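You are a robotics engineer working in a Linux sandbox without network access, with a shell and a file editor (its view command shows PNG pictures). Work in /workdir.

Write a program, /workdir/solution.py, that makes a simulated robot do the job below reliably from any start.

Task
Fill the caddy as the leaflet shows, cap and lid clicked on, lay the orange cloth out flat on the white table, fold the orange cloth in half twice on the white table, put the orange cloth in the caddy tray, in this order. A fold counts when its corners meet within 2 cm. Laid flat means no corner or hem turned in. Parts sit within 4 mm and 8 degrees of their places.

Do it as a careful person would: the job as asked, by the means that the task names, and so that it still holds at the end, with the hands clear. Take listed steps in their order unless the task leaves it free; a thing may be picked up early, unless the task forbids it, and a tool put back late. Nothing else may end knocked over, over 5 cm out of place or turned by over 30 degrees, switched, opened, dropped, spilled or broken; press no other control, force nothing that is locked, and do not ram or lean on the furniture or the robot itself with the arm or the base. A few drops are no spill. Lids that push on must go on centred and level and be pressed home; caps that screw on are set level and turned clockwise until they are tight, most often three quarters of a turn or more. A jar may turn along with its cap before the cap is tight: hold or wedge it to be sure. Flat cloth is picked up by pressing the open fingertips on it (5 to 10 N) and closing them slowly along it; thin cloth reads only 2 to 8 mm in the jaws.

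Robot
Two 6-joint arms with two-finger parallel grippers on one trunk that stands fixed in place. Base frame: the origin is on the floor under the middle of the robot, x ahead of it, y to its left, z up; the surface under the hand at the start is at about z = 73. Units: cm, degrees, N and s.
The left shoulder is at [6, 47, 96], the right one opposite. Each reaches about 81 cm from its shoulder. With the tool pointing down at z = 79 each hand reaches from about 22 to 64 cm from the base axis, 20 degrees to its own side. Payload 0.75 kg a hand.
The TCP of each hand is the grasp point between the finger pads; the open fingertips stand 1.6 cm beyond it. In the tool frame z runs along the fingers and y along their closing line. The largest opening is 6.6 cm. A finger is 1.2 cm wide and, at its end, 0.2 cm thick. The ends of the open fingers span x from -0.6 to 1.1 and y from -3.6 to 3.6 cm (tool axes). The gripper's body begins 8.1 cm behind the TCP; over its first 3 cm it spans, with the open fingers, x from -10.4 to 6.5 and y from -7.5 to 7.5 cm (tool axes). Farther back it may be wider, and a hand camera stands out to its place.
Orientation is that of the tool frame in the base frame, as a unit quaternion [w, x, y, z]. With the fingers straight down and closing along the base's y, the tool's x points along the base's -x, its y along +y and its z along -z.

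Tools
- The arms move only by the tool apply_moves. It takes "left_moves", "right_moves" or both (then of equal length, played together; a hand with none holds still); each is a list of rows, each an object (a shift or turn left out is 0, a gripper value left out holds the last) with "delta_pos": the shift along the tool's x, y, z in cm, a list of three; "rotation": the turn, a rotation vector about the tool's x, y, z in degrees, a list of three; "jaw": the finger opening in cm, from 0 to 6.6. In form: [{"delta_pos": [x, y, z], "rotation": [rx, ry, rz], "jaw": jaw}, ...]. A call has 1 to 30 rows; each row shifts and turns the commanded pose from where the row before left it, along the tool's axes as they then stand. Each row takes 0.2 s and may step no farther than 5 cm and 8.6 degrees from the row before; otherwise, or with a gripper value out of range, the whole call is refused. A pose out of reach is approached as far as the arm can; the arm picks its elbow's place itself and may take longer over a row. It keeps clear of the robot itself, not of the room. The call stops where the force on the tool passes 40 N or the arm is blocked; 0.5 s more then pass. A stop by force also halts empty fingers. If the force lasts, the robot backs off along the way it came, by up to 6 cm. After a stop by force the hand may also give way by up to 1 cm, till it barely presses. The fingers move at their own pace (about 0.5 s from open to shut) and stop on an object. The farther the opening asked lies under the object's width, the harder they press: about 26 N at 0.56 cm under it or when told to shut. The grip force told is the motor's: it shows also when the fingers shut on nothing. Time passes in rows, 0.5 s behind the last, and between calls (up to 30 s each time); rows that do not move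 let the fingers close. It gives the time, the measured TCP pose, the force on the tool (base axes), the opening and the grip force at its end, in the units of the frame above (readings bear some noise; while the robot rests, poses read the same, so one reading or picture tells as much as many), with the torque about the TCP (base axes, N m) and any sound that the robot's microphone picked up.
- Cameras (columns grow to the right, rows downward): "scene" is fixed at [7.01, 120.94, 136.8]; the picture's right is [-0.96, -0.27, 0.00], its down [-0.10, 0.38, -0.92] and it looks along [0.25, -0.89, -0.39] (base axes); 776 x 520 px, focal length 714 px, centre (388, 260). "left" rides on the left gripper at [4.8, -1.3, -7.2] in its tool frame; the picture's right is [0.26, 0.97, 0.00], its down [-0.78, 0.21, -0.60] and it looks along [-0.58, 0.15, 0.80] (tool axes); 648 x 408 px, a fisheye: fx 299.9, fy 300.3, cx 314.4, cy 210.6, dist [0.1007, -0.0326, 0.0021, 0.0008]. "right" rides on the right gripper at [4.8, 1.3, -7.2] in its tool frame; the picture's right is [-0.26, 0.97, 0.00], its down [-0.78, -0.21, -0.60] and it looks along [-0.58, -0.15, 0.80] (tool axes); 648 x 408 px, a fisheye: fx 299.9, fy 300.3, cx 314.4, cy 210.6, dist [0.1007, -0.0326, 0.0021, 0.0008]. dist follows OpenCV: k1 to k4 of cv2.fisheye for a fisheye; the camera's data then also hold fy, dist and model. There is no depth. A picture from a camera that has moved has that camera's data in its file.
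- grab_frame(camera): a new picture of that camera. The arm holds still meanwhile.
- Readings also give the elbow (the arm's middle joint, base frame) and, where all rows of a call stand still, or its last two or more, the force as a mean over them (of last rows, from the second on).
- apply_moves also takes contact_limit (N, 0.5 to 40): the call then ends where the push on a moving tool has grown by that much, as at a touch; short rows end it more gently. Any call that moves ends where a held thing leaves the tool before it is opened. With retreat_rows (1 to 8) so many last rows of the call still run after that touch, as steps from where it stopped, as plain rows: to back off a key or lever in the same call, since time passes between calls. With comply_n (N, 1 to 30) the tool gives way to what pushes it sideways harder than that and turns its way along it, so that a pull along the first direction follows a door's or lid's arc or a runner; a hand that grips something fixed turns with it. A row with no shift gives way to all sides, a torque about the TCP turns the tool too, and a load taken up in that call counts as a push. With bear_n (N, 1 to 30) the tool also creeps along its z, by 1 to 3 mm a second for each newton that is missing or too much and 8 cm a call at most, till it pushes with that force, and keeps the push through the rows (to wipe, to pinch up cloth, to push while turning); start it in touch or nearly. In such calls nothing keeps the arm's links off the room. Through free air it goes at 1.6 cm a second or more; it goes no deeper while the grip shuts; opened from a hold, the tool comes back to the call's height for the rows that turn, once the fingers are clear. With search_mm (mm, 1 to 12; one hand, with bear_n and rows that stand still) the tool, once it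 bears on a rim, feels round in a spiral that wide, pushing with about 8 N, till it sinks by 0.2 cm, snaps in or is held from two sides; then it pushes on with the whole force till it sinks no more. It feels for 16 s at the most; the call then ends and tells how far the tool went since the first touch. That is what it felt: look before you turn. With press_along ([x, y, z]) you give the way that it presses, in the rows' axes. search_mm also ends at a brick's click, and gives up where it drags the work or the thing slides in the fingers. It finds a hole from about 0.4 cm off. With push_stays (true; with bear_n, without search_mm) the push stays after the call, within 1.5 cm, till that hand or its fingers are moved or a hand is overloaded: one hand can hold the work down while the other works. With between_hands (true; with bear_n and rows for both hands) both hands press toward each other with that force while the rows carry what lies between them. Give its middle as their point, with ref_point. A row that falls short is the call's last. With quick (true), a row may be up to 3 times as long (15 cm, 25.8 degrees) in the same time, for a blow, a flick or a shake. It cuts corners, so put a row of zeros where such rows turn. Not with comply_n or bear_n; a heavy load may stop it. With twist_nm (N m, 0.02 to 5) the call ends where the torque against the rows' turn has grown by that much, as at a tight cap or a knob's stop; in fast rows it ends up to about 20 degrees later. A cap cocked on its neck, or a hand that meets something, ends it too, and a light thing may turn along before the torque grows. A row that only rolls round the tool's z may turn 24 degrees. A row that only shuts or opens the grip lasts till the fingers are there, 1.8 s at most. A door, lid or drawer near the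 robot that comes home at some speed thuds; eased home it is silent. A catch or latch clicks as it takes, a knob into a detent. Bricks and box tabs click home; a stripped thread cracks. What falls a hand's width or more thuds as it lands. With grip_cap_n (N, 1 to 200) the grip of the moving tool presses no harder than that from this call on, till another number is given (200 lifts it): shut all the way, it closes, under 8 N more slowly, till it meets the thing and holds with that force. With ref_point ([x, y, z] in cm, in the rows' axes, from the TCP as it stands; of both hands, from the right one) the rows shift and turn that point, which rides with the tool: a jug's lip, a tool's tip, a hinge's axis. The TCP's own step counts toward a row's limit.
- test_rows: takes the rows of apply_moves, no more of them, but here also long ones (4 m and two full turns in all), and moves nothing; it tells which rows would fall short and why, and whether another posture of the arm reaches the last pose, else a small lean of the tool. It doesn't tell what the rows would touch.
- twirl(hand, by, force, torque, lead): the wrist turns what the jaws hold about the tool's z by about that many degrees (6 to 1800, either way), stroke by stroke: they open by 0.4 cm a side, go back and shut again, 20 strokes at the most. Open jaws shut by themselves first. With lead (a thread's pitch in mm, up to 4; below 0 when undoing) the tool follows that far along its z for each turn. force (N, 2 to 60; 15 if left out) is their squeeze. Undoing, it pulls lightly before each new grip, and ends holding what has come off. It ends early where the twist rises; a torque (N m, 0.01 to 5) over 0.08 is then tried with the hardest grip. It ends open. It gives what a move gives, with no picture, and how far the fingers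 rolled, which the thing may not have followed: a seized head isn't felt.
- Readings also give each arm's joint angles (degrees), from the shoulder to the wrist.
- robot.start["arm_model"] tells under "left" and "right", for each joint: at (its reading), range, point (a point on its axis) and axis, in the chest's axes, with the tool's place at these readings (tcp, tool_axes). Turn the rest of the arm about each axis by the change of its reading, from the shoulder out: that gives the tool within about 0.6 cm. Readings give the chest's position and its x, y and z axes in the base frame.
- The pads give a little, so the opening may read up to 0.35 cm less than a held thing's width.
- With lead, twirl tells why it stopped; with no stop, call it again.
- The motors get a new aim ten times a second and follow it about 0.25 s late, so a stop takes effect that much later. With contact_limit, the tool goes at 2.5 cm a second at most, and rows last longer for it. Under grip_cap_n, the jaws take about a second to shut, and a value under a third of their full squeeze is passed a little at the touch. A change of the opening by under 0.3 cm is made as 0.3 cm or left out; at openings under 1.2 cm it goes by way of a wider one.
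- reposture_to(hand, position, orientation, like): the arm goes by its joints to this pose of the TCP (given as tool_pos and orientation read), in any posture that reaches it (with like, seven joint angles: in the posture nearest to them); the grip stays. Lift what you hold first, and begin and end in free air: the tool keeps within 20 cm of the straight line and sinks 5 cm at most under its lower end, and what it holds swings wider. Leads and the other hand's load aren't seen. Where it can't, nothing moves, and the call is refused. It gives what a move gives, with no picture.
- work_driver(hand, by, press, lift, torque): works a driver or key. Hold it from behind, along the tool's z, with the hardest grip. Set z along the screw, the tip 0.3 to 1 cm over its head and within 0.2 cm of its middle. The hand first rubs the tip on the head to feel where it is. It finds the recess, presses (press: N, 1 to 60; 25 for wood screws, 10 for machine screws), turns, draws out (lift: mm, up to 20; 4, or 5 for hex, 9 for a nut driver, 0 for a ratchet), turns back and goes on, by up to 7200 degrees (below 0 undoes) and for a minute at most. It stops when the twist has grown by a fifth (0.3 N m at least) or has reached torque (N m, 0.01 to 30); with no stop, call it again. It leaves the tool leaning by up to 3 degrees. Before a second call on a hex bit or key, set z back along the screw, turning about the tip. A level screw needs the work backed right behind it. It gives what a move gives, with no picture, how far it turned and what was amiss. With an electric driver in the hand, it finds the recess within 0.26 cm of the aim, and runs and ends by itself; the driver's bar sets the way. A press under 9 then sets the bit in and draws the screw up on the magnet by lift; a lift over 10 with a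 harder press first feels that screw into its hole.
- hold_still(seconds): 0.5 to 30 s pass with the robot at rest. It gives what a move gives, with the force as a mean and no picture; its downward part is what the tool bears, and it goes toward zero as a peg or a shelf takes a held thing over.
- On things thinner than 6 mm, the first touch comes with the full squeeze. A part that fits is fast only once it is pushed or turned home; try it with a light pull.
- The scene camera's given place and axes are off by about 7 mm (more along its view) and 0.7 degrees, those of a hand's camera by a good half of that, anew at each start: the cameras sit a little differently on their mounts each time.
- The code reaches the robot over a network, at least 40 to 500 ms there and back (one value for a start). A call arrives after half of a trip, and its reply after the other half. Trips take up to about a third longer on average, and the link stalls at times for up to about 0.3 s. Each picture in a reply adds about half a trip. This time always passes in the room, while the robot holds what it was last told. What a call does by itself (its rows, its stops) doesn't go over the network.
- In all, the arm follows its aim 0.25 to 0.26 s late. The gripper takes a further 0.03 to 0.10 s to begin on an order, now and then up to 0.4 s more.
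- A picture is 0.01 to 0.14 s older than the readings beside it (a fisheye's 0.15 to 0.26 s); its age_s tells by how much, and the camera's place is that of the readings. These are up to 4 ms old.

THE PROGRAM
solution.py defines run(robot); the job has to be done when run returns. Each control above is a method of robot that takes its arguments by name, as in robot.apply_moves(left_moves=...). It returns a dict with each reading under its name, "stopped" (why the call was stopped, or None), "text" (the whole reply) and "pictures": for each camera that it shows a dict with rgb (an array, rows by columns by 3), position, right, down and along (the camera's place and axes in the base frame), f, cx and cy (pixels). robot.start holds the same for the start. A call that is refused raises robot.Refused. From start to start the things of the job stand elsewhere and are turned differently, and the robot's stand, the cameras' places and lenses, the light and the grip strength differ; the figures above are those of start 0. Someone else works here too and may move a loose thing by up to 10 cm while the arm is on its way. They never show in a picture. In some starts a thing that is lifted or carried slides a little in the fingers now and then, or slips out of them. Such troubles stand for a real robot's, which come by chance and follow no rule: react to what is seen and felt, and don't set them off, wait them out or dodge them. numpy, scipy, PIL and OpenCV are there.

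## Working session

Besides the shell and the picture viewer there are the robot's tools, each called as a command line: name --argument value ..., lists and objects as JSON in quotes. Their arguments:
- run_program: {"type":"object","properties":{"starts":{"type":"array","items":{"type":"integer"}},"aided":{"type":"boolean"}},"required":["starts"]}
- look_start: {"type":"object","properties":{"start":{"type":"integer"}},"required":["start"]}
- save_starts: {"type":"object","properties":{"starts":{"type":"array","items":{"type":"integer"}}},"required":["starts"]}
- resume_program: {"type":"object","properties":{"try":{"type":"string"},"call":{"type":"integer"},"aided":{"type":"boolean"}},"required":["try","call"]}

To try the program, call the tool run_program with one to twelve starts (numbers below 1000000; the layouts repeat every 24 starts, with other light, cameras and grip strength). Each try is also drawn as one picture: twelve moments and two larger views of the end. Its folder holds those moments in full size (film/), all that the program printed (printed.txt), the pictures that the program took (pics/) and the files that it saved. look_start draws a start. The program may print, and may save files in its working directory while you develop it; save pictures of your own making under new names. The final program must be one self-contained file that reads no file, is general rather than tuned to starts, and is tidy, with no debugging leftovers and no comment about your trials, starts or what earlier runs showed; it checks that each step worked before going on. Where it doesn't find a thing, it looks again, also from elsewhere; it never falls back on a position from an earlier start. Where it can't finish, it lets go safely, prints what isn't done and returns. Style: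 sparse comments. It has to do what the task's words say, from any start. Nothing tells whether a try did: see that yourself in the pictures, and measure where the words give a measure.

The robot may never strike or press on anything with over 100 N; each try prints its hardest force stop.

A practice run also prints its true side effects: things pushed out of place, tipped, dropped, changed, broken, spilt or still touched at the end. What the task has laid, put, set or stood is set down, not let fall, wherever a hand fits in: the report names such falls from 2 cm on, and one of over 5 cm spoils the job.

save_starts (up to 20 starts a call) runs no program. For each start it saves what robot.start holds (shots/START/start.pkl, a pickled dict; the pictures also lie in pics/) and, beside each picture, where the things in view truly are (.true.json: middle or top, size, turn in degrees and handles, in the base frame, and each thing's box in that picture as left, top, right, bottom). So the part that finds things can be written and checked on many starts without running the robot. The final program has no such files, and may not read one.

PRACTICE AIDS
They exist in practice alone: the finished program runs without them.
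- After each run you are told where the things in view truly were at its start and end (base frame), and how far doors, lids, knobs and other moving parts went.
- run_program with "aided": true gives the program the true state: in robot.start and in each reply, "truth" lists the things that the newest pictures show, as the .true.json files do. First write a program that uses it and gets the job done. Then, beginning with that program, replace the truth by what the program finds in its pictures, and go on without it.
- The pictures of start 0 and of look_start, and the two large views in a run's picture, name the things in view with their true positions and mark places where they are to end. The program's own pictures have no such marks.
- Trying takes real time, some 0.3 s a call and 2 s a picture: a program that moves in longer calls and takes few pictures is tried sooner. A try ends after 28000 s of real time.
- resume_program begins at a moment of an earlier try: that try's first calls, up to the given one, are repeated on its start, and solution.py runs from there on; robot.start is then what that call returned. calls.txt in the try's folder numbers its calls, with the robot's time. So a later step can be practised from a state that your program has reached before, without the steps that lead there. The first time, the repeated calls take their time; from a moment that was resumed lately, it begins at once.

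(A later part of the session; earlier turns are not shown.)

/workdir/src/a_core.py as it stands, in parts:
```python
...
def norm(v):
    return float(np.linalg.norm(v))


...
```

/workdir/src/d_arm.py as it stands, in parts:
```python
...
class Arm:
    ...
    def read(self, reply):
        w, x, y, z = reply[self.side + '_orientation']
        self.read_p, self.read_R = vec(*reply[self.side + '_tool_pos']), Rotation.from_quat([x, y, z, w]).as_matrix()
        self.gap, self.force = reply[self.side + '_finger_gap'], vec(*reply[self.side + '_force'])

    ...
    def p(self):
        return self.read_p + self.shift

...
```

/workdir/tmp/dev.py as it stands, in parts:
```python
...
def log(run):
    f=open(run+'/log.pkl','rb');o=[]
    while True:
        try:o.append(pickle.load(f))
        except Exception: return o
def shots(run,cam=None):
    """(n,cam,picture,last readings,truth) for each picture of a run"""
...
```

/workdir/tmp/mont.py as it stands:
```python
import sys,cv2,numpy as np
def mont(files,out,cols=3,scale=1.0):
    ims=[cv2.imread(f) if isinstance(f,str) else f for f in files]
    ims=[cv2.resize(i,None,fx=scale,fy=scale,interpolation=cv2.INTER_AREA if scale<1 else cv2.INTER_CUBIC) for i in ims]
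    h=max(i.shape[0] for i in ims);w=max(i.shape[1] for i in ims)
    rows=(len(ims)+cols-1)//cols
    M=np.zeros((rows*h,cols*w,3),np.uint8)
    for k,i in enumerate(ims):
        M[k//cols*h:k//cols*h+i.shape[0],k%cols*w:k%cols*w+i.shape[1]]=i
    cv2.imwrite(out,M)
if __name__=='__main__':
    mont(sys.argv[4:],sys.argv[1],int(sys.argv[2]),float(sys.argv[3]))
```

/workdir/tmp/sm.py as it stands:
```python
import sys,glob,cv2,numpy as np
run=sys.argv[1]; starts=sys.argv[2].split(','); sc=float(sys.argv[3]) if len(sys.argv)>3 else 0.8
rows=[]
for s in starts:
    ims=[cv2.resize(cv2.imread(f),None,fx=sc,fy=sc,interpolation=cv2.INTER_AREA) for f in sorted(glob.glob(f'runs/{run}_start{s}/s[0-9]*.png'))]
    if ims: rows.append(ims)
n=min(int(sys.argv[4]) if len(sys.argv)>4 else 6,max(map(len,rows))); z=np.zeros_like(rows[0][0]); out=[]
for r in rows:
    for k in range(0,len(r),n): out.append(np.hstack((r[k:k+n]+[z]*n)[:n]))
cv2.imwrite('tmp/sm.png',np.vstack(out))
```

View /workdir/tmp/sm.png

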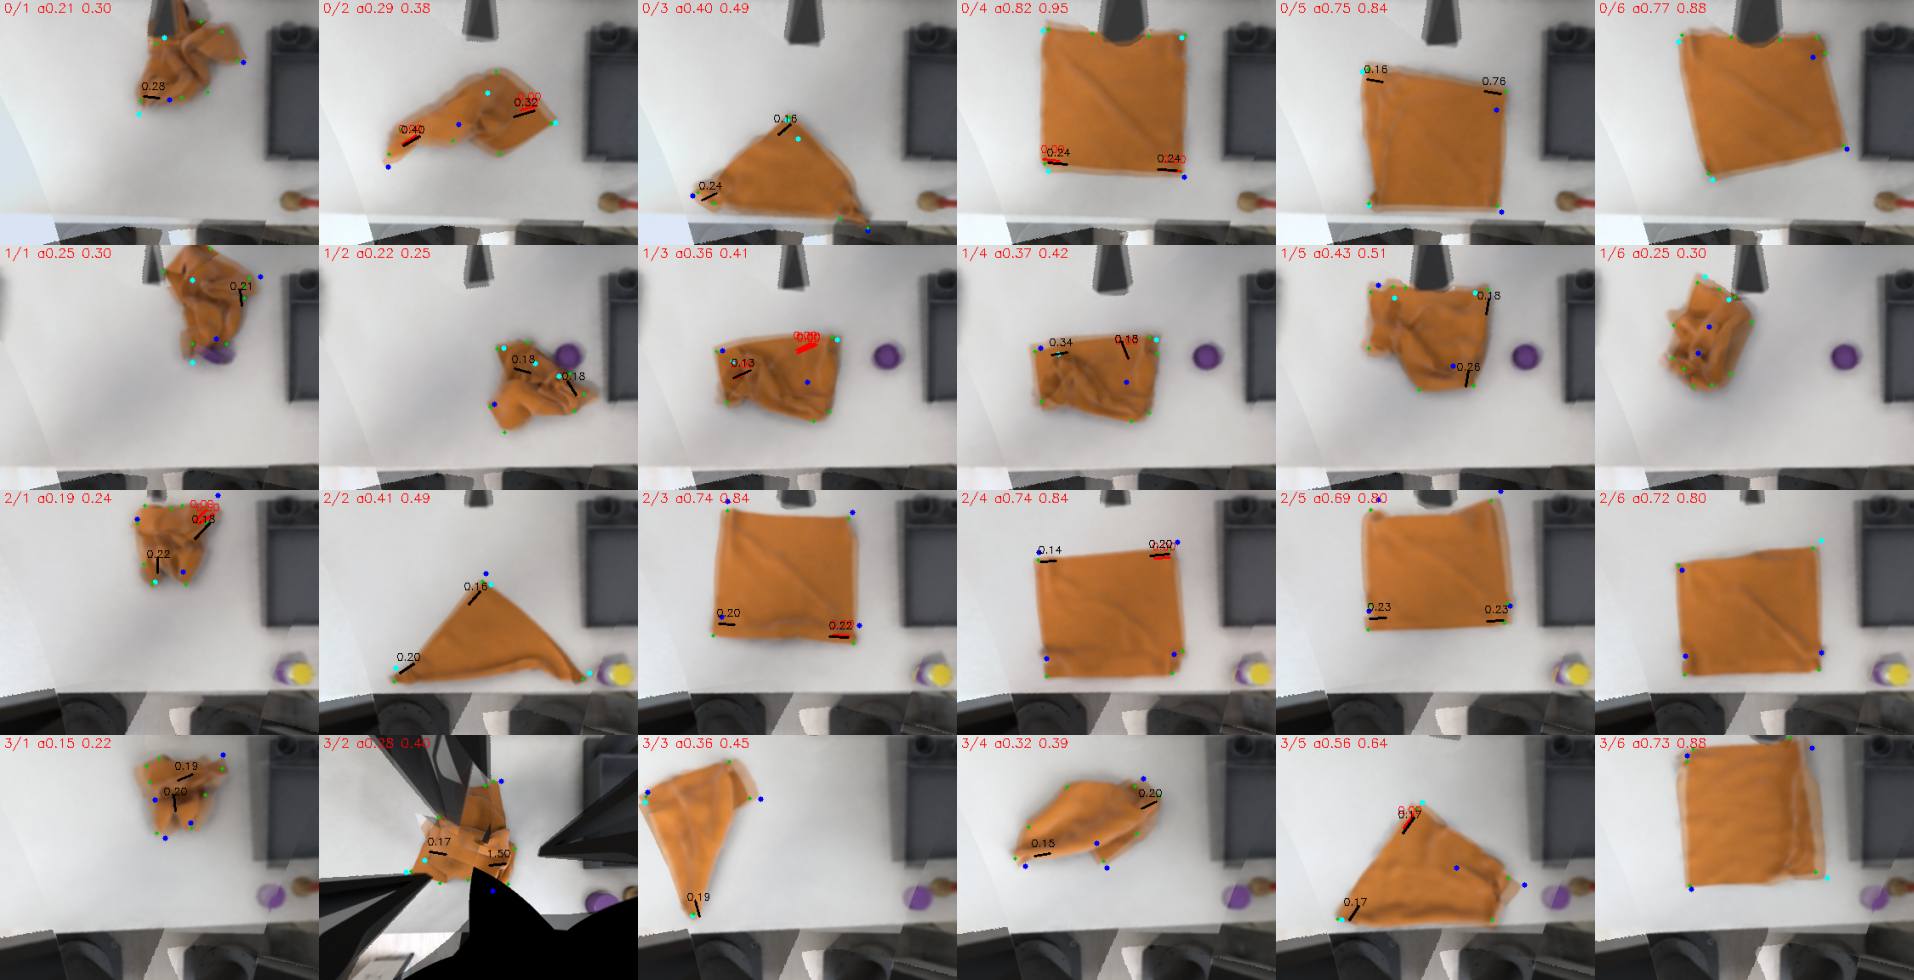

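```bash
cd /workdir && python3 tmp/sm.py 009 8,9,10,14 0.85; for s in 0 2 3; do echo == $s; cut -c1-175 runs/009_start$s/notes.txt; done
```

```text
== 0
R True [ 4.03  0.35 -4.03] [-0.49  0.43  0.34]
L True [ 1.01 -1.9  -3.28] [-0.1   0.    0.38]
20 SURVEY 1 t  area 0.21 open 0.30 [ 44.5   8.4  74.   47.2   2.6  73.1  54.4 -11.3  73.1  58.9   3.6  75. ]
  SHAKE
24  pinch l 0 [47.66  6.46] off [ 0.11 -0.45  0.25] yaw -7 lean 0 op 3.0 margin 1.2 GAP 0.28
29 SURVEY 2 t  area 0.29 open 0.38 [34.6 21.6 73.2 48.5  2.9 73.7 43.  -9.9 73.5 42.6  8.2 73.1]
33  pinch l 0 [39.71 17.11] off [0.05 0.43 0.23] yaw 31 lean 0 op 3.0 margin 1.9 GAP 0.0
38  pinch l 1 [39.71 17.11] off [-0.22  0.02  0.19] yaw 31 lean 0 op 3.5 margin 2.03 GAP 0.4
41  pinch r 0 [45.48 -4.79] off [ 0.3  -0.06  0.  ] yaw 16 lean 3 op 3.0 margin 0.69 GAP 0.0
46  pinch r 1 [44.88 -4.19] off [-0.07 -0.17 -0.03] yaw 16 lean 3 op 3.5 margin 1.22 GAP 0.0
51  pinch r 2 [44.68 -3.79] off [-0.02 -0.32 -0.02] yaw 16 lean 3 op 4.0 margin 1.42 GAP 0.32
   stretch 23.86 23.44 0.16 0.16
   stretch 25.94 25.34 0.16 0.16
   stretch 27.84 26.55 0.16 0.24
60 SURVEY 3 t  area 0.4 open 0.49 [29.2 24.3 73.1 39.9  4.5 73.7 22.7 -8.7 73.1 43.5  6.5 74. ]
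64  pinch l 0 [29.51 21.26] off [-0.48 -0.13  0.12] yaw 24 lean 0 op 3.0 margin 0.7 GAP 0.24
67  pinch r 0 [41.98  7.26] off [-0.36 -0.25 -0.01] yaw 39 lean 24 op 3.0 margin 1.03 GAP 0.16
   stretch 20.91 20.9 0.2 0.2
   stretch 23.4 21.75 0.28 0.2
75 SURVEY 4 t  area 0.82 open 0.95 [60.3 18.3 73.8 33.9 17.4 74.1 32.8 -8.2 73.2 59.  -7.8 74. ]
79  pinch l 0 [36.06 16.25] off [-0.14  0.6   0.1 ] yaw -3 lean 0 op 3.0 margin 0.24 GAP 0.0
84  pinch l 1 [35.46 15.65] off [-0.2  -0.03  0.13] yaw -3 lean 0 op 3.5 margin 1.12 GAP 0.24
87  pinch r 0 [34.15 -5.84] off [-0.27 -0.16 -0.02] yaw -3 lean 0 op 3.0 margin 0.79 GAP 0.0
92  pinch r 1 [34.35 -5.24] off [-0.31  0.19 -0.02] yaw -3 lean 0 op 3.5 margin 1.24 GAP 0.24
   stretch 22.71 20.72 0.24 0.24
99 SURVEY 5 t  area 0.75 open 0.84 [52.6 18.3 73.6 27.4 17.  73.7 26.2 -7.9 73.1 45.3 -7.  73.1]
103  pinch l 0 [51.47 16.06] off [-0.58 -0.1   0.12] yaw -9 lean 0 op 3.0 margin 0.86 GAP 0.16
106  pinch r 0 [48.66 -5.51] off [ 0.02 -0.71  0.17] yaw -9 lean 9 op 3.0 margin 0.2 GAP 0.76
   stretch 24.29 23.9 0.16 0.24
   stretch 26.4 24.92 0.16 0.32
114 SURVEY 6 t  area 0.77 open 0.88 [ 58.1  18.9  73.5  32.3  12.5  74.6  38.  -12.9  73.1  55.2  -6.5  73.1]
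enough
== 2
R True [-3.98  1.32  4.21] [ 0.71 -0.16  0.9 ]
L True [-2.08  2.69  2.21] [-0.34 -0.23 -0.27]
20 SURVEY 1 t  area 0.19 open 0.24 [ 48.7   0.8  73.7  50.6  -4.4  73.1  65.1 -11.   73.1  60.6   4.2  73.1]
24  pinch l 0 [51.59  0.99] off [ 0.34 -0.56 -0.19] yaw 90 lean 27 op 3.0 margin 0.74 GAP 0.22
27  pinch r 0 [61.2 -8.2] off [0.08 0.54 1.05] yaw 45 lean 24 op 3.0 margin 1.62 GAP 0.0
32  pinch r 1 [60.2 -8.6] off [ 0.38 -0.13  0.74] yaw 30 lean 21 op 3.5 margin 1.13 GAP 0.0
37  pinch r 2 [58.4 -8. ] off [-0.05  0.    0.73] yaw 45 lean 18 op 4.0 margin 1.6 GAP 0.18
   stretch 19.0 18.71 0.2 0.16
   stretch 21.21 20.88 0.2 0.16
   stretch 23.38 22.9 0.2 0.16
   stretch 25.4 24.76 0.2 0.18
   stretch 27.26 26.29 0.2 0.18
48 SURVEY 2 t  area 0.41 open 0.49 [ 32.5  15.6  74.4  50.4  -1.4  73.1  31.6 -20.9  73.5  48.2  -2.3  73.5]
52  pinch l 0 [32.87 12.98] off [-0.41  0.49  0.13] yaw 33 lean 0 op 3.0 margin 0.35 GAP 0.2
55  pinch r 0 [46.29  1.11] off [-0.53 -0.3   0.44] yaw 48 lean 9 op 3.0 margin 0.99 GAP 0.16
   stretch 20.36 20.14 0.2 0.16
   stretch 22.64 21.41 0.31 0.16
63 SURVEY 3 t  area 0.74 open 0.84 [ 63.9  13.2  73.1  42.1  14.3  73.1  40.6 -11.6  73.1  61.8 -10.4  73.1]
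67  pinch l 0 [40.86 13.32] off [-0.09  0.03  0.1 ] yaw -3 lean 0 op 3.0 margin 0.74 GAP 0.2
70  pinch r 0 [39.01 -8.09] off [-0.28 -0.06  0.25] yaw -3 lean 0 op 3.0 margin 0.66 GAP 0.0
75  pinch r 1 [38.61 -7.89] off [-0.17  0.07  0.27] yaw -3 lean 0 op 3.5 margin 1.14 GAP 0.22
   stretch 23.29 21.51 0.18 0.22
82 SURVEY 4 t  area 0.74 open 0.84 [ 54.4  14.7  73.1  34.4  13.2  73.1  35.1 -10.8  73.1  56.3 -11.5  73.2]
86  pinch l 0 [52.88 12.59] off [-0.27  0.28  0.03] yaw 5 lean 0 op 3.0 margin 0.54 GAP 0.14
89  pinch r 0 [53.71 -8.18] off [-0.43 -0.38  0.25] yaw 5 lean 6 op 3.0 margin 0.75 GAP 0.0
94  pinch r 1 [53.91 -8.38] off [-0.08  0.33  0.28] yaw 5 lean 6 op 3.5 margin 1.44 GAP 0.2
   stretch 22.96 21.82 0.14 0.2
101 SURVEY 5 t  area 0.69 open 0.80 [ 64.3  10.8  73.1  43.2  12.6  73.1  44.3 -14.   73.1  65.8 -12.3  73.1]
105  pinch l 0 [41.95 10.52] off [-0.07  0.34  0.08] yaw 3 lean 0 op 3.0 margin 0.39 GAP 0.23
108  pinch r 0 [ 41.56 -10.82] off [-0.14 -0.37  0.19] yaw 3 lean 0 op 3.0 margin 0.49 GAP 0.23
   stretch 24.06 22.74 0.23 0.23
115 SURVEY 6 t  area 0.72 open 0.80 [ 51.   13.6  73.1  34.8  13.   73.1  35.4 -12.6  73.1  56.5 -12.5  73.3]
enough
== 3
R True [ 0.83  1.95 -0.13] [-0.02 -0.01  0.38]
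L True [0.94 4.41 2.65] [ 0.66  1.19 -0.29]
15 SURVEY 1 t  area 0.15 open 0.22 [ 46.6  -1.1  73.1  49.5  -5.8  73.1  62.3 -12.   73.1  53.9   0.9  73.1]
19  pinch l 0 [52.97 -2.32] off [ 0.31 -0.47 -0.1 ] yaw 97 lean 36 op 3.0 margin 0.31 GAP 0.2
22  pinch r 0 [57.78 -5.21] off [0.36 0.43 0.82] yaw 22 lean 24 op 3.0 margin 0.94 GAP 0.19
   stretch 19.0 8.38 0.2 0.19
25 STOP right hand out of re
26 STOP left hand out of rea
27 STOP left hand out of rea
28 STOP left hand out of rea
30 SURVEY 2 t  area 0.28 open 0.40 [40.3 13.6 73.3 57.4 -4.2 73.1 36.7 -2.6 73.2 42.5 10.1 73.5]
34  pinch l 0 [44.05  8.78] off [-0.24 -1.12  0.01] yaw -8 lean 0 op 3.0 margin 2.0 GAP 0.17
36 STOP right hand out of re
37 STOP right hand out of re
37  pinch r 0 [41.93 -4.27] off [-0.28  0.78  5.35] yaw 7 lean 0 op 3.0 margin 1.37 GAP 1.5
   stretch 19.0 19.0 0.17 1.5
   stretch 21.5 21.5 0.17 1.5
   stretch 24.0 24.0 0.17 1.5
   stretch 26.5 26.5 0.17 1.5
   stretch 29.0 29.0 0.17 1.5
   stretch 31.5 31.5 0.17 1.5
   stretch 34.0 34.0 0.17 1.5
   stretch 36.5 36.5 0.17 1.5
   stretch 39.0 39.0 0.17 1.5
52 SURVEY 3 t  area 0.36 open 0.45 [55.2 28.3 73.1 54.   7.  73.2 53.4 28.7 73.3 32.1 19.8 73.3]
  SHAKE
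56  pinch l 0 [33.66 18.4 ] off [-0.27  0.45  0.05] yaw -75 lean 0 op 3.0 margin 0.64 GAP 0.19
61 SURVEY 4 t  area 0.32 open 0.39 [45.7  3.8 73.1 57.8 -5.1 73.2 41.   1.8 73.1 41.3 17.2 73.1]
65  pinch l 0 [43.44 14.15] off [ 0.1  -0.13 -0.  ] yaw 11 lean 0 op 3.0 margin 1.09 GAP 0.15
68  pinch r 0 [52.33 -6.39] off [0.58 0.27 0.29] yaw 26 lean 9 op 3.0 margin 0.56 GAP 0.2
   stretch 24.22 24.07 0.15 0.2
   stretch 26.57 25.54 0.15 0.2
76 SURVEY 5 t  area 0.56 open 0.64 [ 53.3   2.4  73.5  37.8 -16.7  73.1  41.1  -4.   73.1  31.3  17.6  73.8]
80  pinch l 0 [32.7  14.75] off [-0.13  0.63  0.02] yaw 54 lean 0 op 3.0 margin 0.55 GAP 0.17
83  pinch r 0 [50.11  5.17] off [-0.34 -0.12  0.61] yaw 54 lean 30 op 3.0 margin 0.98 GAP 0.0
88  pinch r 1 [48.91  5.17] off [ 0.14 -0.06  0.57] yaw 54 lean 27 op 3.5 margin 0.95 GAP 0.17
   stretch 21.42 20.25 0.17 0.17
95 SURVEY 6 t  area 0.73 open 0.88 [ 63.6 -10.8  73.1  39.1 -13.7  73.4  37.   11.9  73.1  62.2  12.8  73.1]
enough
```

View /workdir/tmp/sm.png

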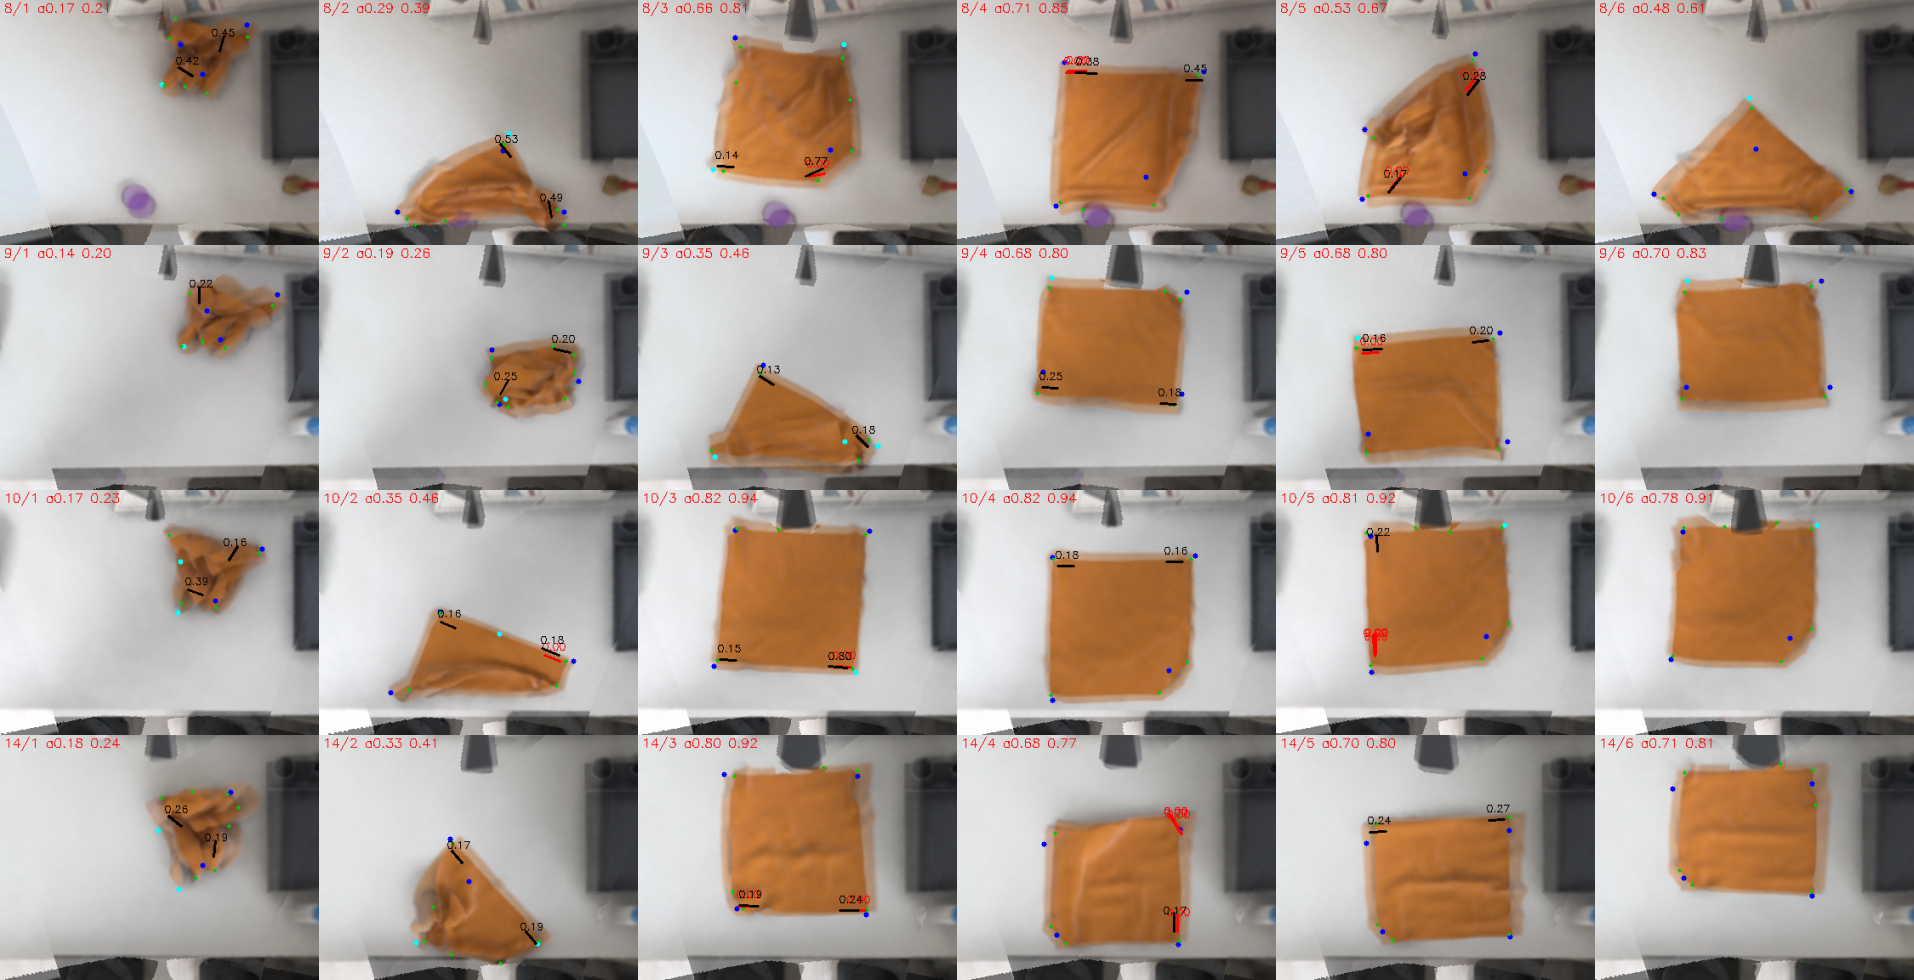

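```bash
cd /workdir && cat > tmp/a1.py <<'E'
exec(open('/workdir/tmp/dev.py').read())
for s in (0,2,9,10,14):
    for e in log(f'runs/009_start{s}'):
        r=e[3]
        for t in r.get('truth') or []:
            if t['name']=='orange cloth' and t['lies_open']>0.9 and e[1]=='grab_frame':
                C=np.array(t['own_corners']); k=(s,t['lies_open'])
                if k!=globals().get('lk'): print(s,e[0],{a:b for a,b in t.items() if a not in('own_corners','name')},np.linalg.norm(C-np.roll(C,1,0),axis=1),C[:,2])
                lk=k
E
python3 tmp/a1.py; ls runs/009_start10/film; sed -n 60,100p runs/009_start10/calls.txt | cut -c1-150
```

```text
0 74 {'centre': [46.4, 5.2, 73.2], 'corners': [[33.4, 17.1, 73.1], [32.8, -8.2, 73.2], [59.0, -7.8, 74.0], [60.3, 18.3, 73.8]], 'top_z': 74.1, 'lies_open': 0.95} [26.13 26.42 25.64 26.22] [73.8 74.1 73.2 74. ]
0 85 {'centre': [46.2, 5.4, 73.2], 'corners': [[33.4, 16.8, 73.7], [32.2, -7.8, 73.5], [58.9, -7.7, 74.0], [60.2, 18.4, 73.7]], 'top_z': 74.5, 'lies_open': 0.94} [26.13 26.85 24.63 26.7 ] [73.7 73.7 73.5 74. ]
0 90 {'centre': [46.1, 5.5, 73.2], 'corners': [[33.4, 16.8, 73.7], [32.0, -7.6, 73.4], [58.9, -7.7, 74.1], [60.2, 18.5, 73.7]], 'top_z': 74.5, 'lies_open': 0.93} [26.24 26.85 24.44 26.91] [73.7 73.7 73.4 74.1]
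10 54 {'centre': [45.5, 0.9, 73.2], 'corners': [[31.7, -11.0, 73.4], [58.3, -13.6, 73.1], [59.5, 11.5, 73.8], [32.9, 15.7, 73.2]], 'top_z': 74.2, 'lies_open': 0.94} [26.73 25.91 25.3  26.73] [73.2 73.1 73.1 73.4]
10 60 {'centre': [45.3, 1.3, 73.2], 'corners': [[31.4, -10.4, 73.4], [57.9, -13.3, 73.1], [59.5, 11.6, 73.8], [32.6, 13.5, 73.0]], 'top_z': 74.3, 'lies_open': 0.93} [23.94 25.76 25.01 26.66] [73.  73.  73.1 73.4]
10 73 {'centre': [40.1, -0.8, 73.2], 'corners': [[26.5, 12.1, 73.1], [28.1, -10.1, 73.6], [53.7, -14.8, 73.1], [53.4, 12.0, 73.1]], 'top_z': 74.4, 'lies_open': 0.94} [22.6  26.9  26.8  22.17] [73.1 73.1 73.1 73.1]
10 79 {'centre': [40.8, -0.2, 73.2], 'corners': [[26.9, 12.8, 73.1], [28.8, -9.7, 74.0], [54.8, -13.6, 73.1], [53.5, 10.2, 73.1]], 'top_z': 74.7, 'lies_open': 0.92} [22.63 26.73 23.84 22.65] [73.1 73.1 73.1 73.1]
10 110 {'centre': [46.5, 1.8, 73.2], 'corners': [[34.2, -7.2, 73.8], [59.4, -11.7, 73.7], [59.3, 13.3, 73.7], [34.2, 15.8, 73.1]], 'top_z': 74.4, 'lies_open': 0.91} [22.85 24.01 25.24 21.79] [73.1 73.1 73.7 73.1]
14 42 {'centre': [45.5, 5.5, 73.2], 'corners': [[32.3, 16.5, 73.1], [32.2, -8.4, 73.1], [58.4, -6.8, 73.1], [58.6, 18.4, 73.1]], 'top_z': 74.4, 'lies_open': 0.92} [24.33 26.25 25.2  25.32] [73.1 73.1 73.1 73.1]
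00_0s.png
01_19s.png
02_32s.png
03_57s.png
04_78s.png
05_92s.png
06_115s.png
07_130s.png
08_162s.png
09_200s.png
10_224s.png
11_261s.png
60 134.2 s grab_frame
61 135.9 s apply_moves
62 144.3 s apply_moves
63 145.7 s apply_moves
64 147.2 s apply_moves
65 147.5 s grab_frame
66 149.3 s apply_moves
67 153.4 s apply_moves
68 157.0 s apply_moves
69 158.1 s apply_moves
70 162.4 s apply_moves
71 166.0 s apply_moves
72 170.0 s apply_moves
73 170.2 s grab_frame
74 170.6 s grab_frame
75 174.9 s apply_moves
76 175.1 s grab_frame
77 176.9 s apply_moves
78 181.4 s apply_moves
79 181.6 s grab_frame
80 183.3 s apply_moves
81 187.7 s apply_moves
82 191.2 s apply_moves
83 192.1 s apply_moves
84 196.7 s apply_moves
85 199.7 s apply_moves
86 203.7 s apply_moves
87 203.9 s grab_frame
88 204.3 s grab_frame
89 211.0 s apply_moves
90 211.2 s grab_frame
91 213.0 s apply_moves
92 221.5 s apply_moves
93 221.8 s grab_frame
94 223.5 s apply_moves
95 227.9 s apply_moves
96 229.4 s apply_moves
97 230.9 s apply_moves
98 231.2 s grab_frame
99 232.9 s apply_moves
100 238.1 s apply_moves
```

View /workdir/runs/009_start10/film.png

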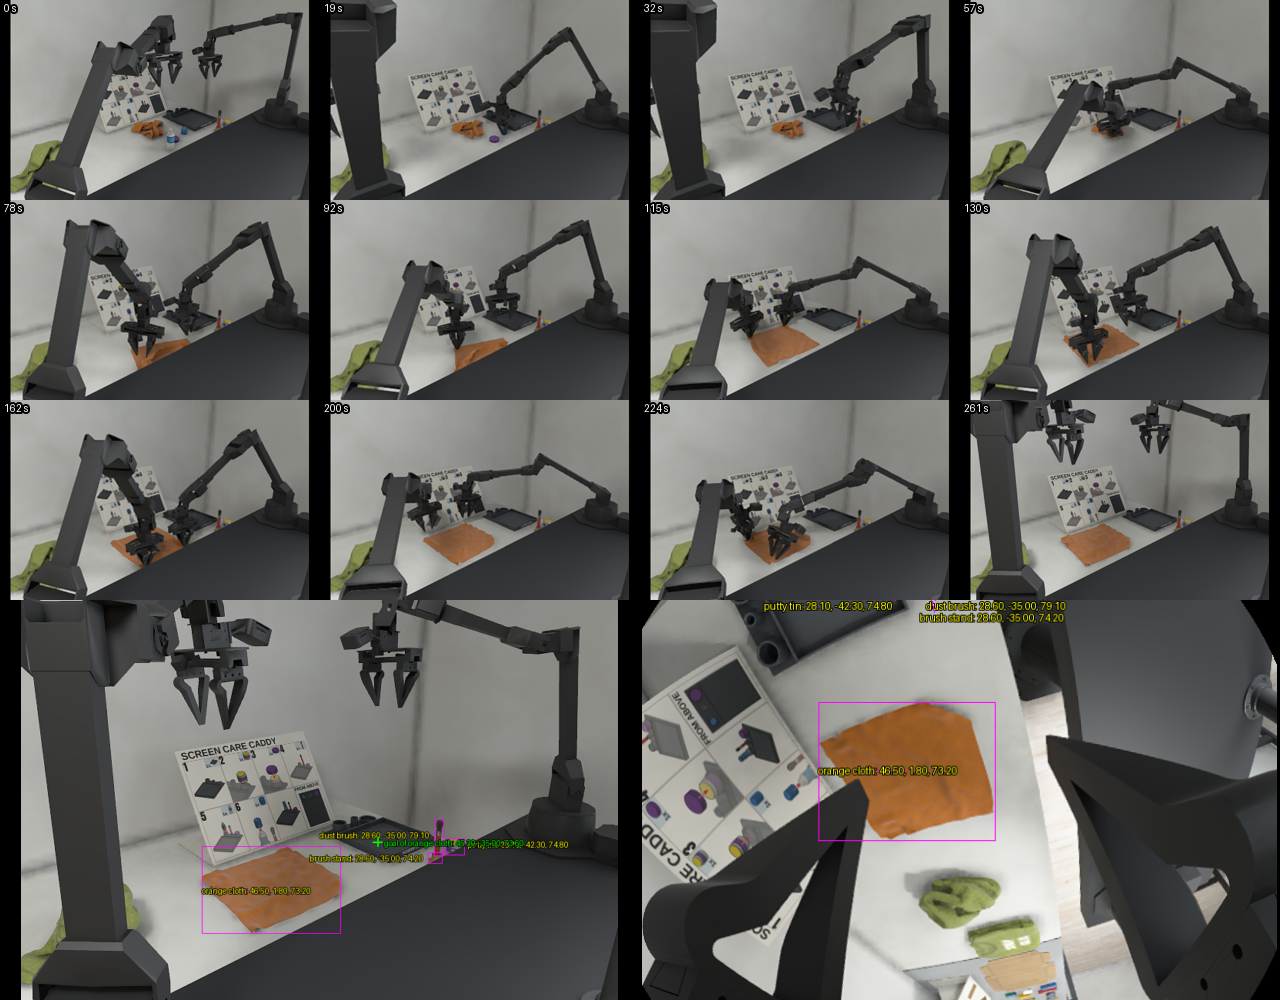

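```bash
cd /workdir && cat > tmp/a2.py <<'E'
exec(open('/workdir/tmp/dev.py').read())
import re
rows=[]
for s in (0,1,2,3,8,9,10,14):
    L=log(f'runs/009_start{s}')
    for i,e in enumerate(L):
        if 'bear_n' in e[2]:
            side='left' if 'left_moves' in e[2] else 'right'; r=e[3]; p=L[i-1][3]
            rr=e[2][side+'_moves']
            rows.append((s,e[0],side[0],e[2]['bear_n'],len(rr),r[side+'_finger_gap'],round(r['time']-p['time'],1),p[side+'_tool_pos'][2],r[side+'_tool_pos'][2],r[side+'_force'][2],p[side+'_force'][2]))
            if s==10 and e[0]<62: print(r['text'][:700] if len(rows)%3==0 else '')
for r in rows:
    if r[3]==6: print(*r)
E
python3 tmp/a2.py | cut -c1-400 | awk 'NF' | paste - - | head -70
```

```text
time: 56.9	left_tool_pos: [46.13, -6.51, 75.08]
left_orientation: [0.308, 0.184, 0.932, -0.052]	left_force: [-1.6, 3.4, 8.6]
left_mean force: [-1.63, 3.3, 8.01]	left_ft_torque: [0.05, -0.01, -0.01]
left_finger_gap: 0.39	left_grasp_force: 5.4
left_joint angles: [59.5, 65.3, 0.0, 48.3, -33.9, 41.7, 57.9]	left_elbow: [21.08, 21.39, 103.19]
right_tool_pos: [54.3, -13.61, 75.07]	right_orientation: [0.005, -0.488, 0.873, -0.011]
right_force: [-1.6, -1.0, 6.5]	right_mean force: [-2.65, -1.92, 6.59]
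right_ft_torque: [-0.08, 0.08, -0.03]	right_finger_gap: 0.16
right_grasp_force: 32.9	right_joint angles: [35.1, 65.1, 0.0, 40.8, -1.4, 73.7, -22.9]
right_elbow: [30.3, -29.89, 103.31]	right joints allow 
time: 106.1	left_tool_pos: [40.9, 5.48, 74.64]
left_orientation: [0.018, 0.22, 0.975, 0.009]	left_force: [-1.3, 0.3, 6.1]
left_mean force: [-1.22, 1.23, 7.05]	left_ft_torque: [0.0, 0.08, -0.03]
left_finger_gap: 0.16	left_grasp_force: 33.2
left_joint angles: [50.7, 53.4, 0.0, 65.5, -2.4, 60.2, 26.4]	left_elbow: [23.51, 25.59, 109.09]
right_tool_pos: [35.96, -13.65, 74.55]	right_orientation: [0.005, 0.167, 0.986, -0.004]
right_force: [-2.1, -1.0, 8.5]	right_mean force: [-1.23, -0.15, 7.32]
right_ft_torque: [0.07, 0.04, 0.05]	right_finger_gap: 0.18
right_grasp_force: 32.6	right_joint angles: [48.4, 39.0, 0.0, 95.6, -1.0, 45.6, 68.3]
right_elbow: [21.59, -29.38, 115.6]	right joints allow a turn 
0 24 l 6.0 12 0.28 8.7 75.79 74.91 8.0 0.5	0 33 l 6.0 12 0.0 3.8 75.43 74.89 8.3 1.4
0 41 r 6.0 12 0.0 4.3 75.67 74.68 6.3 1.6	0 64 l 6.0 12 0.24 8.6 75.57 74.78 7.1 2.0
0 67 r 6.0 12 0.16 5.0 74.98 74.64 6.8 1.7	0 79 l 6.0 12 0.0 4.0 75.8 74.76 8.2 0.8
0 87 r 6.0 12 0.0 3.6 75.33 74.64 7.0 0.7	0 103 l 6.0 12 0.16 4.2 75.33 74.78 5.6 0.9
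0 106 r 6.0 12 0.76 8.4 74.93 74.86 7.6 1.9	1 23 r 6.0 12 0.21 8.5 75.84 74.7 9.4 1.4
1 33 l 6.0 12 0.18 3.7 75.18 75.16 7.9 3.0	1 36 r 6.0 12 0.18 8.8 77.02 77.37 7.1 21.0
1 48 l 6.0 12 0.0 3.9 75.91 74.6 7.0 1.4	1 56 r 6.0 12 0.0 4.0 77.17 77.18 8.3 11.5
1 76 l 6.0 12 0.34 8.3 75.31 74.59 7.4 0.4	1 79 r 6.0 12 0.0 5.3 74.57 74.48 6.0 1.2
1 95 l 6.0 12 0.26 8.7 74.95 74.16 7.3 2.2	1 98 r 6.0 12 0.18 8.2 75.2 74.8 8.0 1.0
2 24 l 6.0 12 0.22 8.6 75.38 74.11 7.1 2.3	2 27 r 6.0 12 0.0 8.4 75.76 75.69 7.0 4.4
2 52 l 6.0 12 0.2 4.2 75.88 74.79 6.4 1.3	2 55 r 6.0 12 0.16 8.9 75.15 75.13 7.6 5.3
2 67 l 6.0 12 0.2 8.6 75.61 74.76 7.2 1.7	2 70 r 6.0 12 0.0 4.6 75.5 74.91 6.6 1.1
2 86 l 6.0 12 0.14 4.1 75.19 74.69 8.4 1.8	2 89 r 6.0 12 0.0 4.7 74.97 74.93 6.6 2.8
2 105 l 6.0 12 0.23 4.4 75.38 74.74 9.0 1.1	2 108 r 6.0 12 0.23 4.1 75.37 74.85 8.4 1.4
3 19 l 6.0 12 0.2 4.7 75.04 74.02 8.7 2.9	3 22 r 6.0 12 0.19 4.1 75.59 75.46 7.9 3.1
3 34 l 6.0 12 0.17 8.5 76.07 74.68 7.3 0.9	3 37 r 6.0 12 1.5 2.1 81.89 80.03 1.1 0.6
3 56 l 6.0 12 0.19 9.3 75.7 74.71 9.4 1.1	3 65 l 6.0 12 0.15 5.5 75.64 74.66 8.4 1.4
3 68 r 6.0 12 0.2 5.0 75.45 74.98 7.1 1.1	3 80 l 6.0 12 0.17 4.4 75.76 74.68 6.5 0.5
3 83 r 6.0 12 0.0 3.9 75.25 75.21 9.0 2.4	8 24 l 6.0 12 0.42 8.1 75.42 75.35 8.0 4.2
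8 27 r 6.0 12 0.45 8.0 75.83 75.36 7.6 1.0	8 40 l 6.0 12 0.53 8.8 75.35 75.23 7.1 0.5
8 43 r 6.0 12 0.49 8.1 75.4 74.97 7.6 1.3	8 54 l 6.0 12 0.14 4.2 75.85 74.9 8.2 0.6
8 57 r 6.0 12 0.0 4.2 75.28 75.04 7.5 1.3	8 73 l 6.0 12 0.0 3.4 75.17 74.97 7.0 1.2
8 86 r 6.0 12 0.45 8.0 75.45 74.9 7.6 1.3	8 96 l 6.0 12 0.0 3.7 75.85 74.95 8.8 1.4
8 104 r 6.0 12 0.0 8.6 76.13 75.05 7.0 1.4	9 20 r 6.0 12 0.22 5.2 75.41 75.37 7.0 3.6
9 30 l 6.0 12 0.25 9.7 75.7 74.85 7.2 2.0	9 33 r 6.0 12 0.2 5.1 75.62 74.85 6.6 1.2
9 46 l 6.0 12 0.13 4.6 75.56 74.78 7.0 0.2	9 49 r 6.0 12 0.18 4.4 75.71 74.93 7.1 1.2
9 60 l 6.0 12 0.25 9.1 75.42 74.79 9.3 1.0	9 63 r 6.0 12 0.18 4.8 75.34 74.97 8.2 0.9
9 74 l 6.0 12 0.0 4.4 75.62 74.76 7.0 1.6	9 82 r 6.0 12 0.2 8.3 75.48 74.92 7.9 0.9
10 23 l 6.0 12 0.39 8.3 75.47 75.09 7.0 1.3	10 26 r 6.0 12 0.16 3.8 75.23 75.07 6.5 2.3
10 40 l 6.0 12 0.16 3.4 75.35 74.62 5.8 1.2	10 43 r 6.0 12 0.0 3.4 75.6 74.54 8.9 1.9
10 59 l 6.0 12 0.15 4.3 75.61 74.67 8.1 0.1	10 62 r 6.0 12 0.0 8.4 75.31 74.49 8.1 1.0
10 78 l 6.0 12 0.18 4.5 75.08 74.73 8.5 1.6	10 81 r 6.0 12 0.16 4.4 74.85 74.6 8.6 2.4
10 92 l 6.0 12 0.22 8.5 75.56 74.74 7.8 -0.4	10 95 r 6.0 12 0.0 4.4 74.82 74.25 7.3 2.5
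14 19 l 6.0 12 0.26 13.7 76.02 75.23 6.5 1.6	14 22 r 6.0 12 0.19 13.1 77.27 77.5 7.8 14.1
14 33 l 6.0 12 0.17 4.3 75.48 74.77 9.5 0.8	14 36 r 6.0 12 0.19 4.5 75.55 74.61 7.1 1.3
14 47 l 6.0 12 0.0 9.1 75.61 74.8 8.1 0.8	14 55 r 6.0 12 0.0 5.3 75.5 74.67 7.4 1.4
14 71 l 6.0 12 0.0 9.5 75.74 75.69 7.6 9.8	14 86 r 6.0 12 0.0 4.9 75.49 74.68 7.1 0.5
14 99 l 6.0 12 0.24 9.3 74.89 74.79 6.9 1.4	14 102 r 6.0 12 0.27 4.1 75.11 74.75 6.7 1.5
```

```bash
cd /workdir && cat > tmp/a3.py <<'E'
exec(open('/workdir/tmp/dev.py').read())
run=sys.argv[1]; a,b=int(sys.argv[2]),int(sys.argv[3])
ims=[]
for n,cam,p,r,T in shots(run):
    if cam!='scene' and a<=n<=b:
        im=np.ascontiguousarray(p['rgb'][:,:,::-1]); cv2.putText(im,f'{n}{cam[0]}',(5,400),0,.7,(0,255,255),2); ims.append(im)
mont(ims,'tmp/m.png',int(sys.argv[4]) if len(sys.argv)>4 else 3,float(sys.argv[5]) if len(sys.argv)>5 else 1)
E
ls runs/009_start10/pics | grep png | tr '\n' ' '; python3 tmp/a3.py runs/009_start10 14 25 3 0.95; grep -v stretch runs/009_start10/notes.txt | cut -c1-150 | tail -n 16
```

```text
000_left.png 000_right.png 000_scene.png 003_left.png 023_left.png 024_right.png 027_left.png 031_right.png 046_left.png 047_right.png 050_left.png 054_right.png 060_right.png 071_left.png 072_right.png 074_left.png 078_right.png 084_right.png 094_left.png 095_right.png 098_left.png 101_right.png 111_left.png 112_right.png 115_left.png 118_right.png 124_right.png 130_right.png 138_left.png 139_right.png 43  pinch r 0 [ 34.86 -13.84] off [-0.41 -0.02 -0.12] yaw -21 lean 0 op 3.0 margin 0.53 GAP 0.0
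48  pinch r 1 [ 35.66 -13.44] off [-0.   -0.08 -0.11] yaw -21 lean 0 op 3.5 margin 1.12 GAP 0.18
55 SURVEY 3 t  area 0.82 open 0.94 [ 32.9  15.7  73.2  58.5  11.7  73.1  58.3 -13.6  73.1  31.7 -11.   73.4]
59  pinch l 0 [34.03 12.9 ] off [0.01 0.23 0.01] yaw -3 lean 0 op 3.0 margin 0.54 GAP 0.15
62  pinch r 0 [32.88 -8.14] off [-0.07 -0.42 -0.17] yaw -3 lean 0 op 3.0 margin 0.43 GAP 0.0
67  pinch r 1 [32.88 -7.54] off [-0.18 -0.12 -0.18] yaw -3 lean 0 op 3.5 margin 0.92 GAP 0.8
74 SURVEY 4 t  area 0.82 open 0.94 [ 26.5  12.1  73.1  53.4  12.   73.1  53.7 -14.8  73.1  32.1  -9.8  73.1]
78  pinch l 0 [52.07  9.47] off [-0.36  0.1   0.06] yaw 0 lean 3 op 3.0 margin 0.96 GAP 0.18
81  pinch r 0 [ 52.99 -10.96] off [-0.48  0.05 -0.07] yaw 0 lean 3 op 3.0 margin 0.88 GAP 0.16
88 SURVEY 5 t  area 0.81 open 0.92 [ 31.7  12.   73.1  57.4  12.2  73.1  59.5 -13.   73.7  38.5  -9.5  73.1]
92  pinch l 0 [56.36 11.23] off [-0.37 -0.15  0.05] yaw -88 lean 15 op 3.0 margin 1.21 GAP 0.22
95  pinch r 0 [36.36 11.83] off [-0.04 -0.36 -0.08] yaw -88 lean 27 op 3.0 margin 0.74 GAP 0.0
100  pinch r 1 [36.76 11.63] off [ 0.25  0.02 -0.06] yaw -88 lean 27 op 3.5 margin 1.36 GAP 0.0
105  pinch r 2 [37.16 11.03] off [-0.07  0.27 -0.08] yaw -88 lean 27 op 4.0 margin 1.32 GAP 0.0
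111 SURVEY 6 t  area 0.78 open 0.91 [ 34.2  15.8  73.1  58.1  13.5  73.1  59.4 -11.7  73.7  38.2  -6.7  73.1]
enough
```

View /workdir/tmp/m.png

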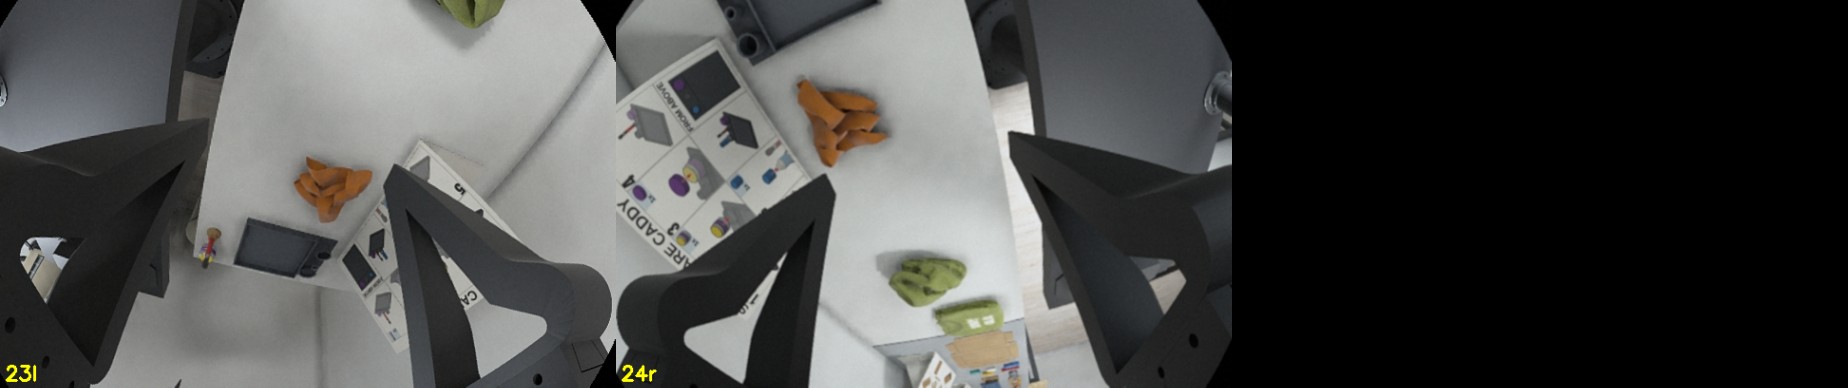

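```bash
cd /workdir && python3 tmp/a3.py runs/009_start10 72 130 3 0.95
```

```text
(no output)
```

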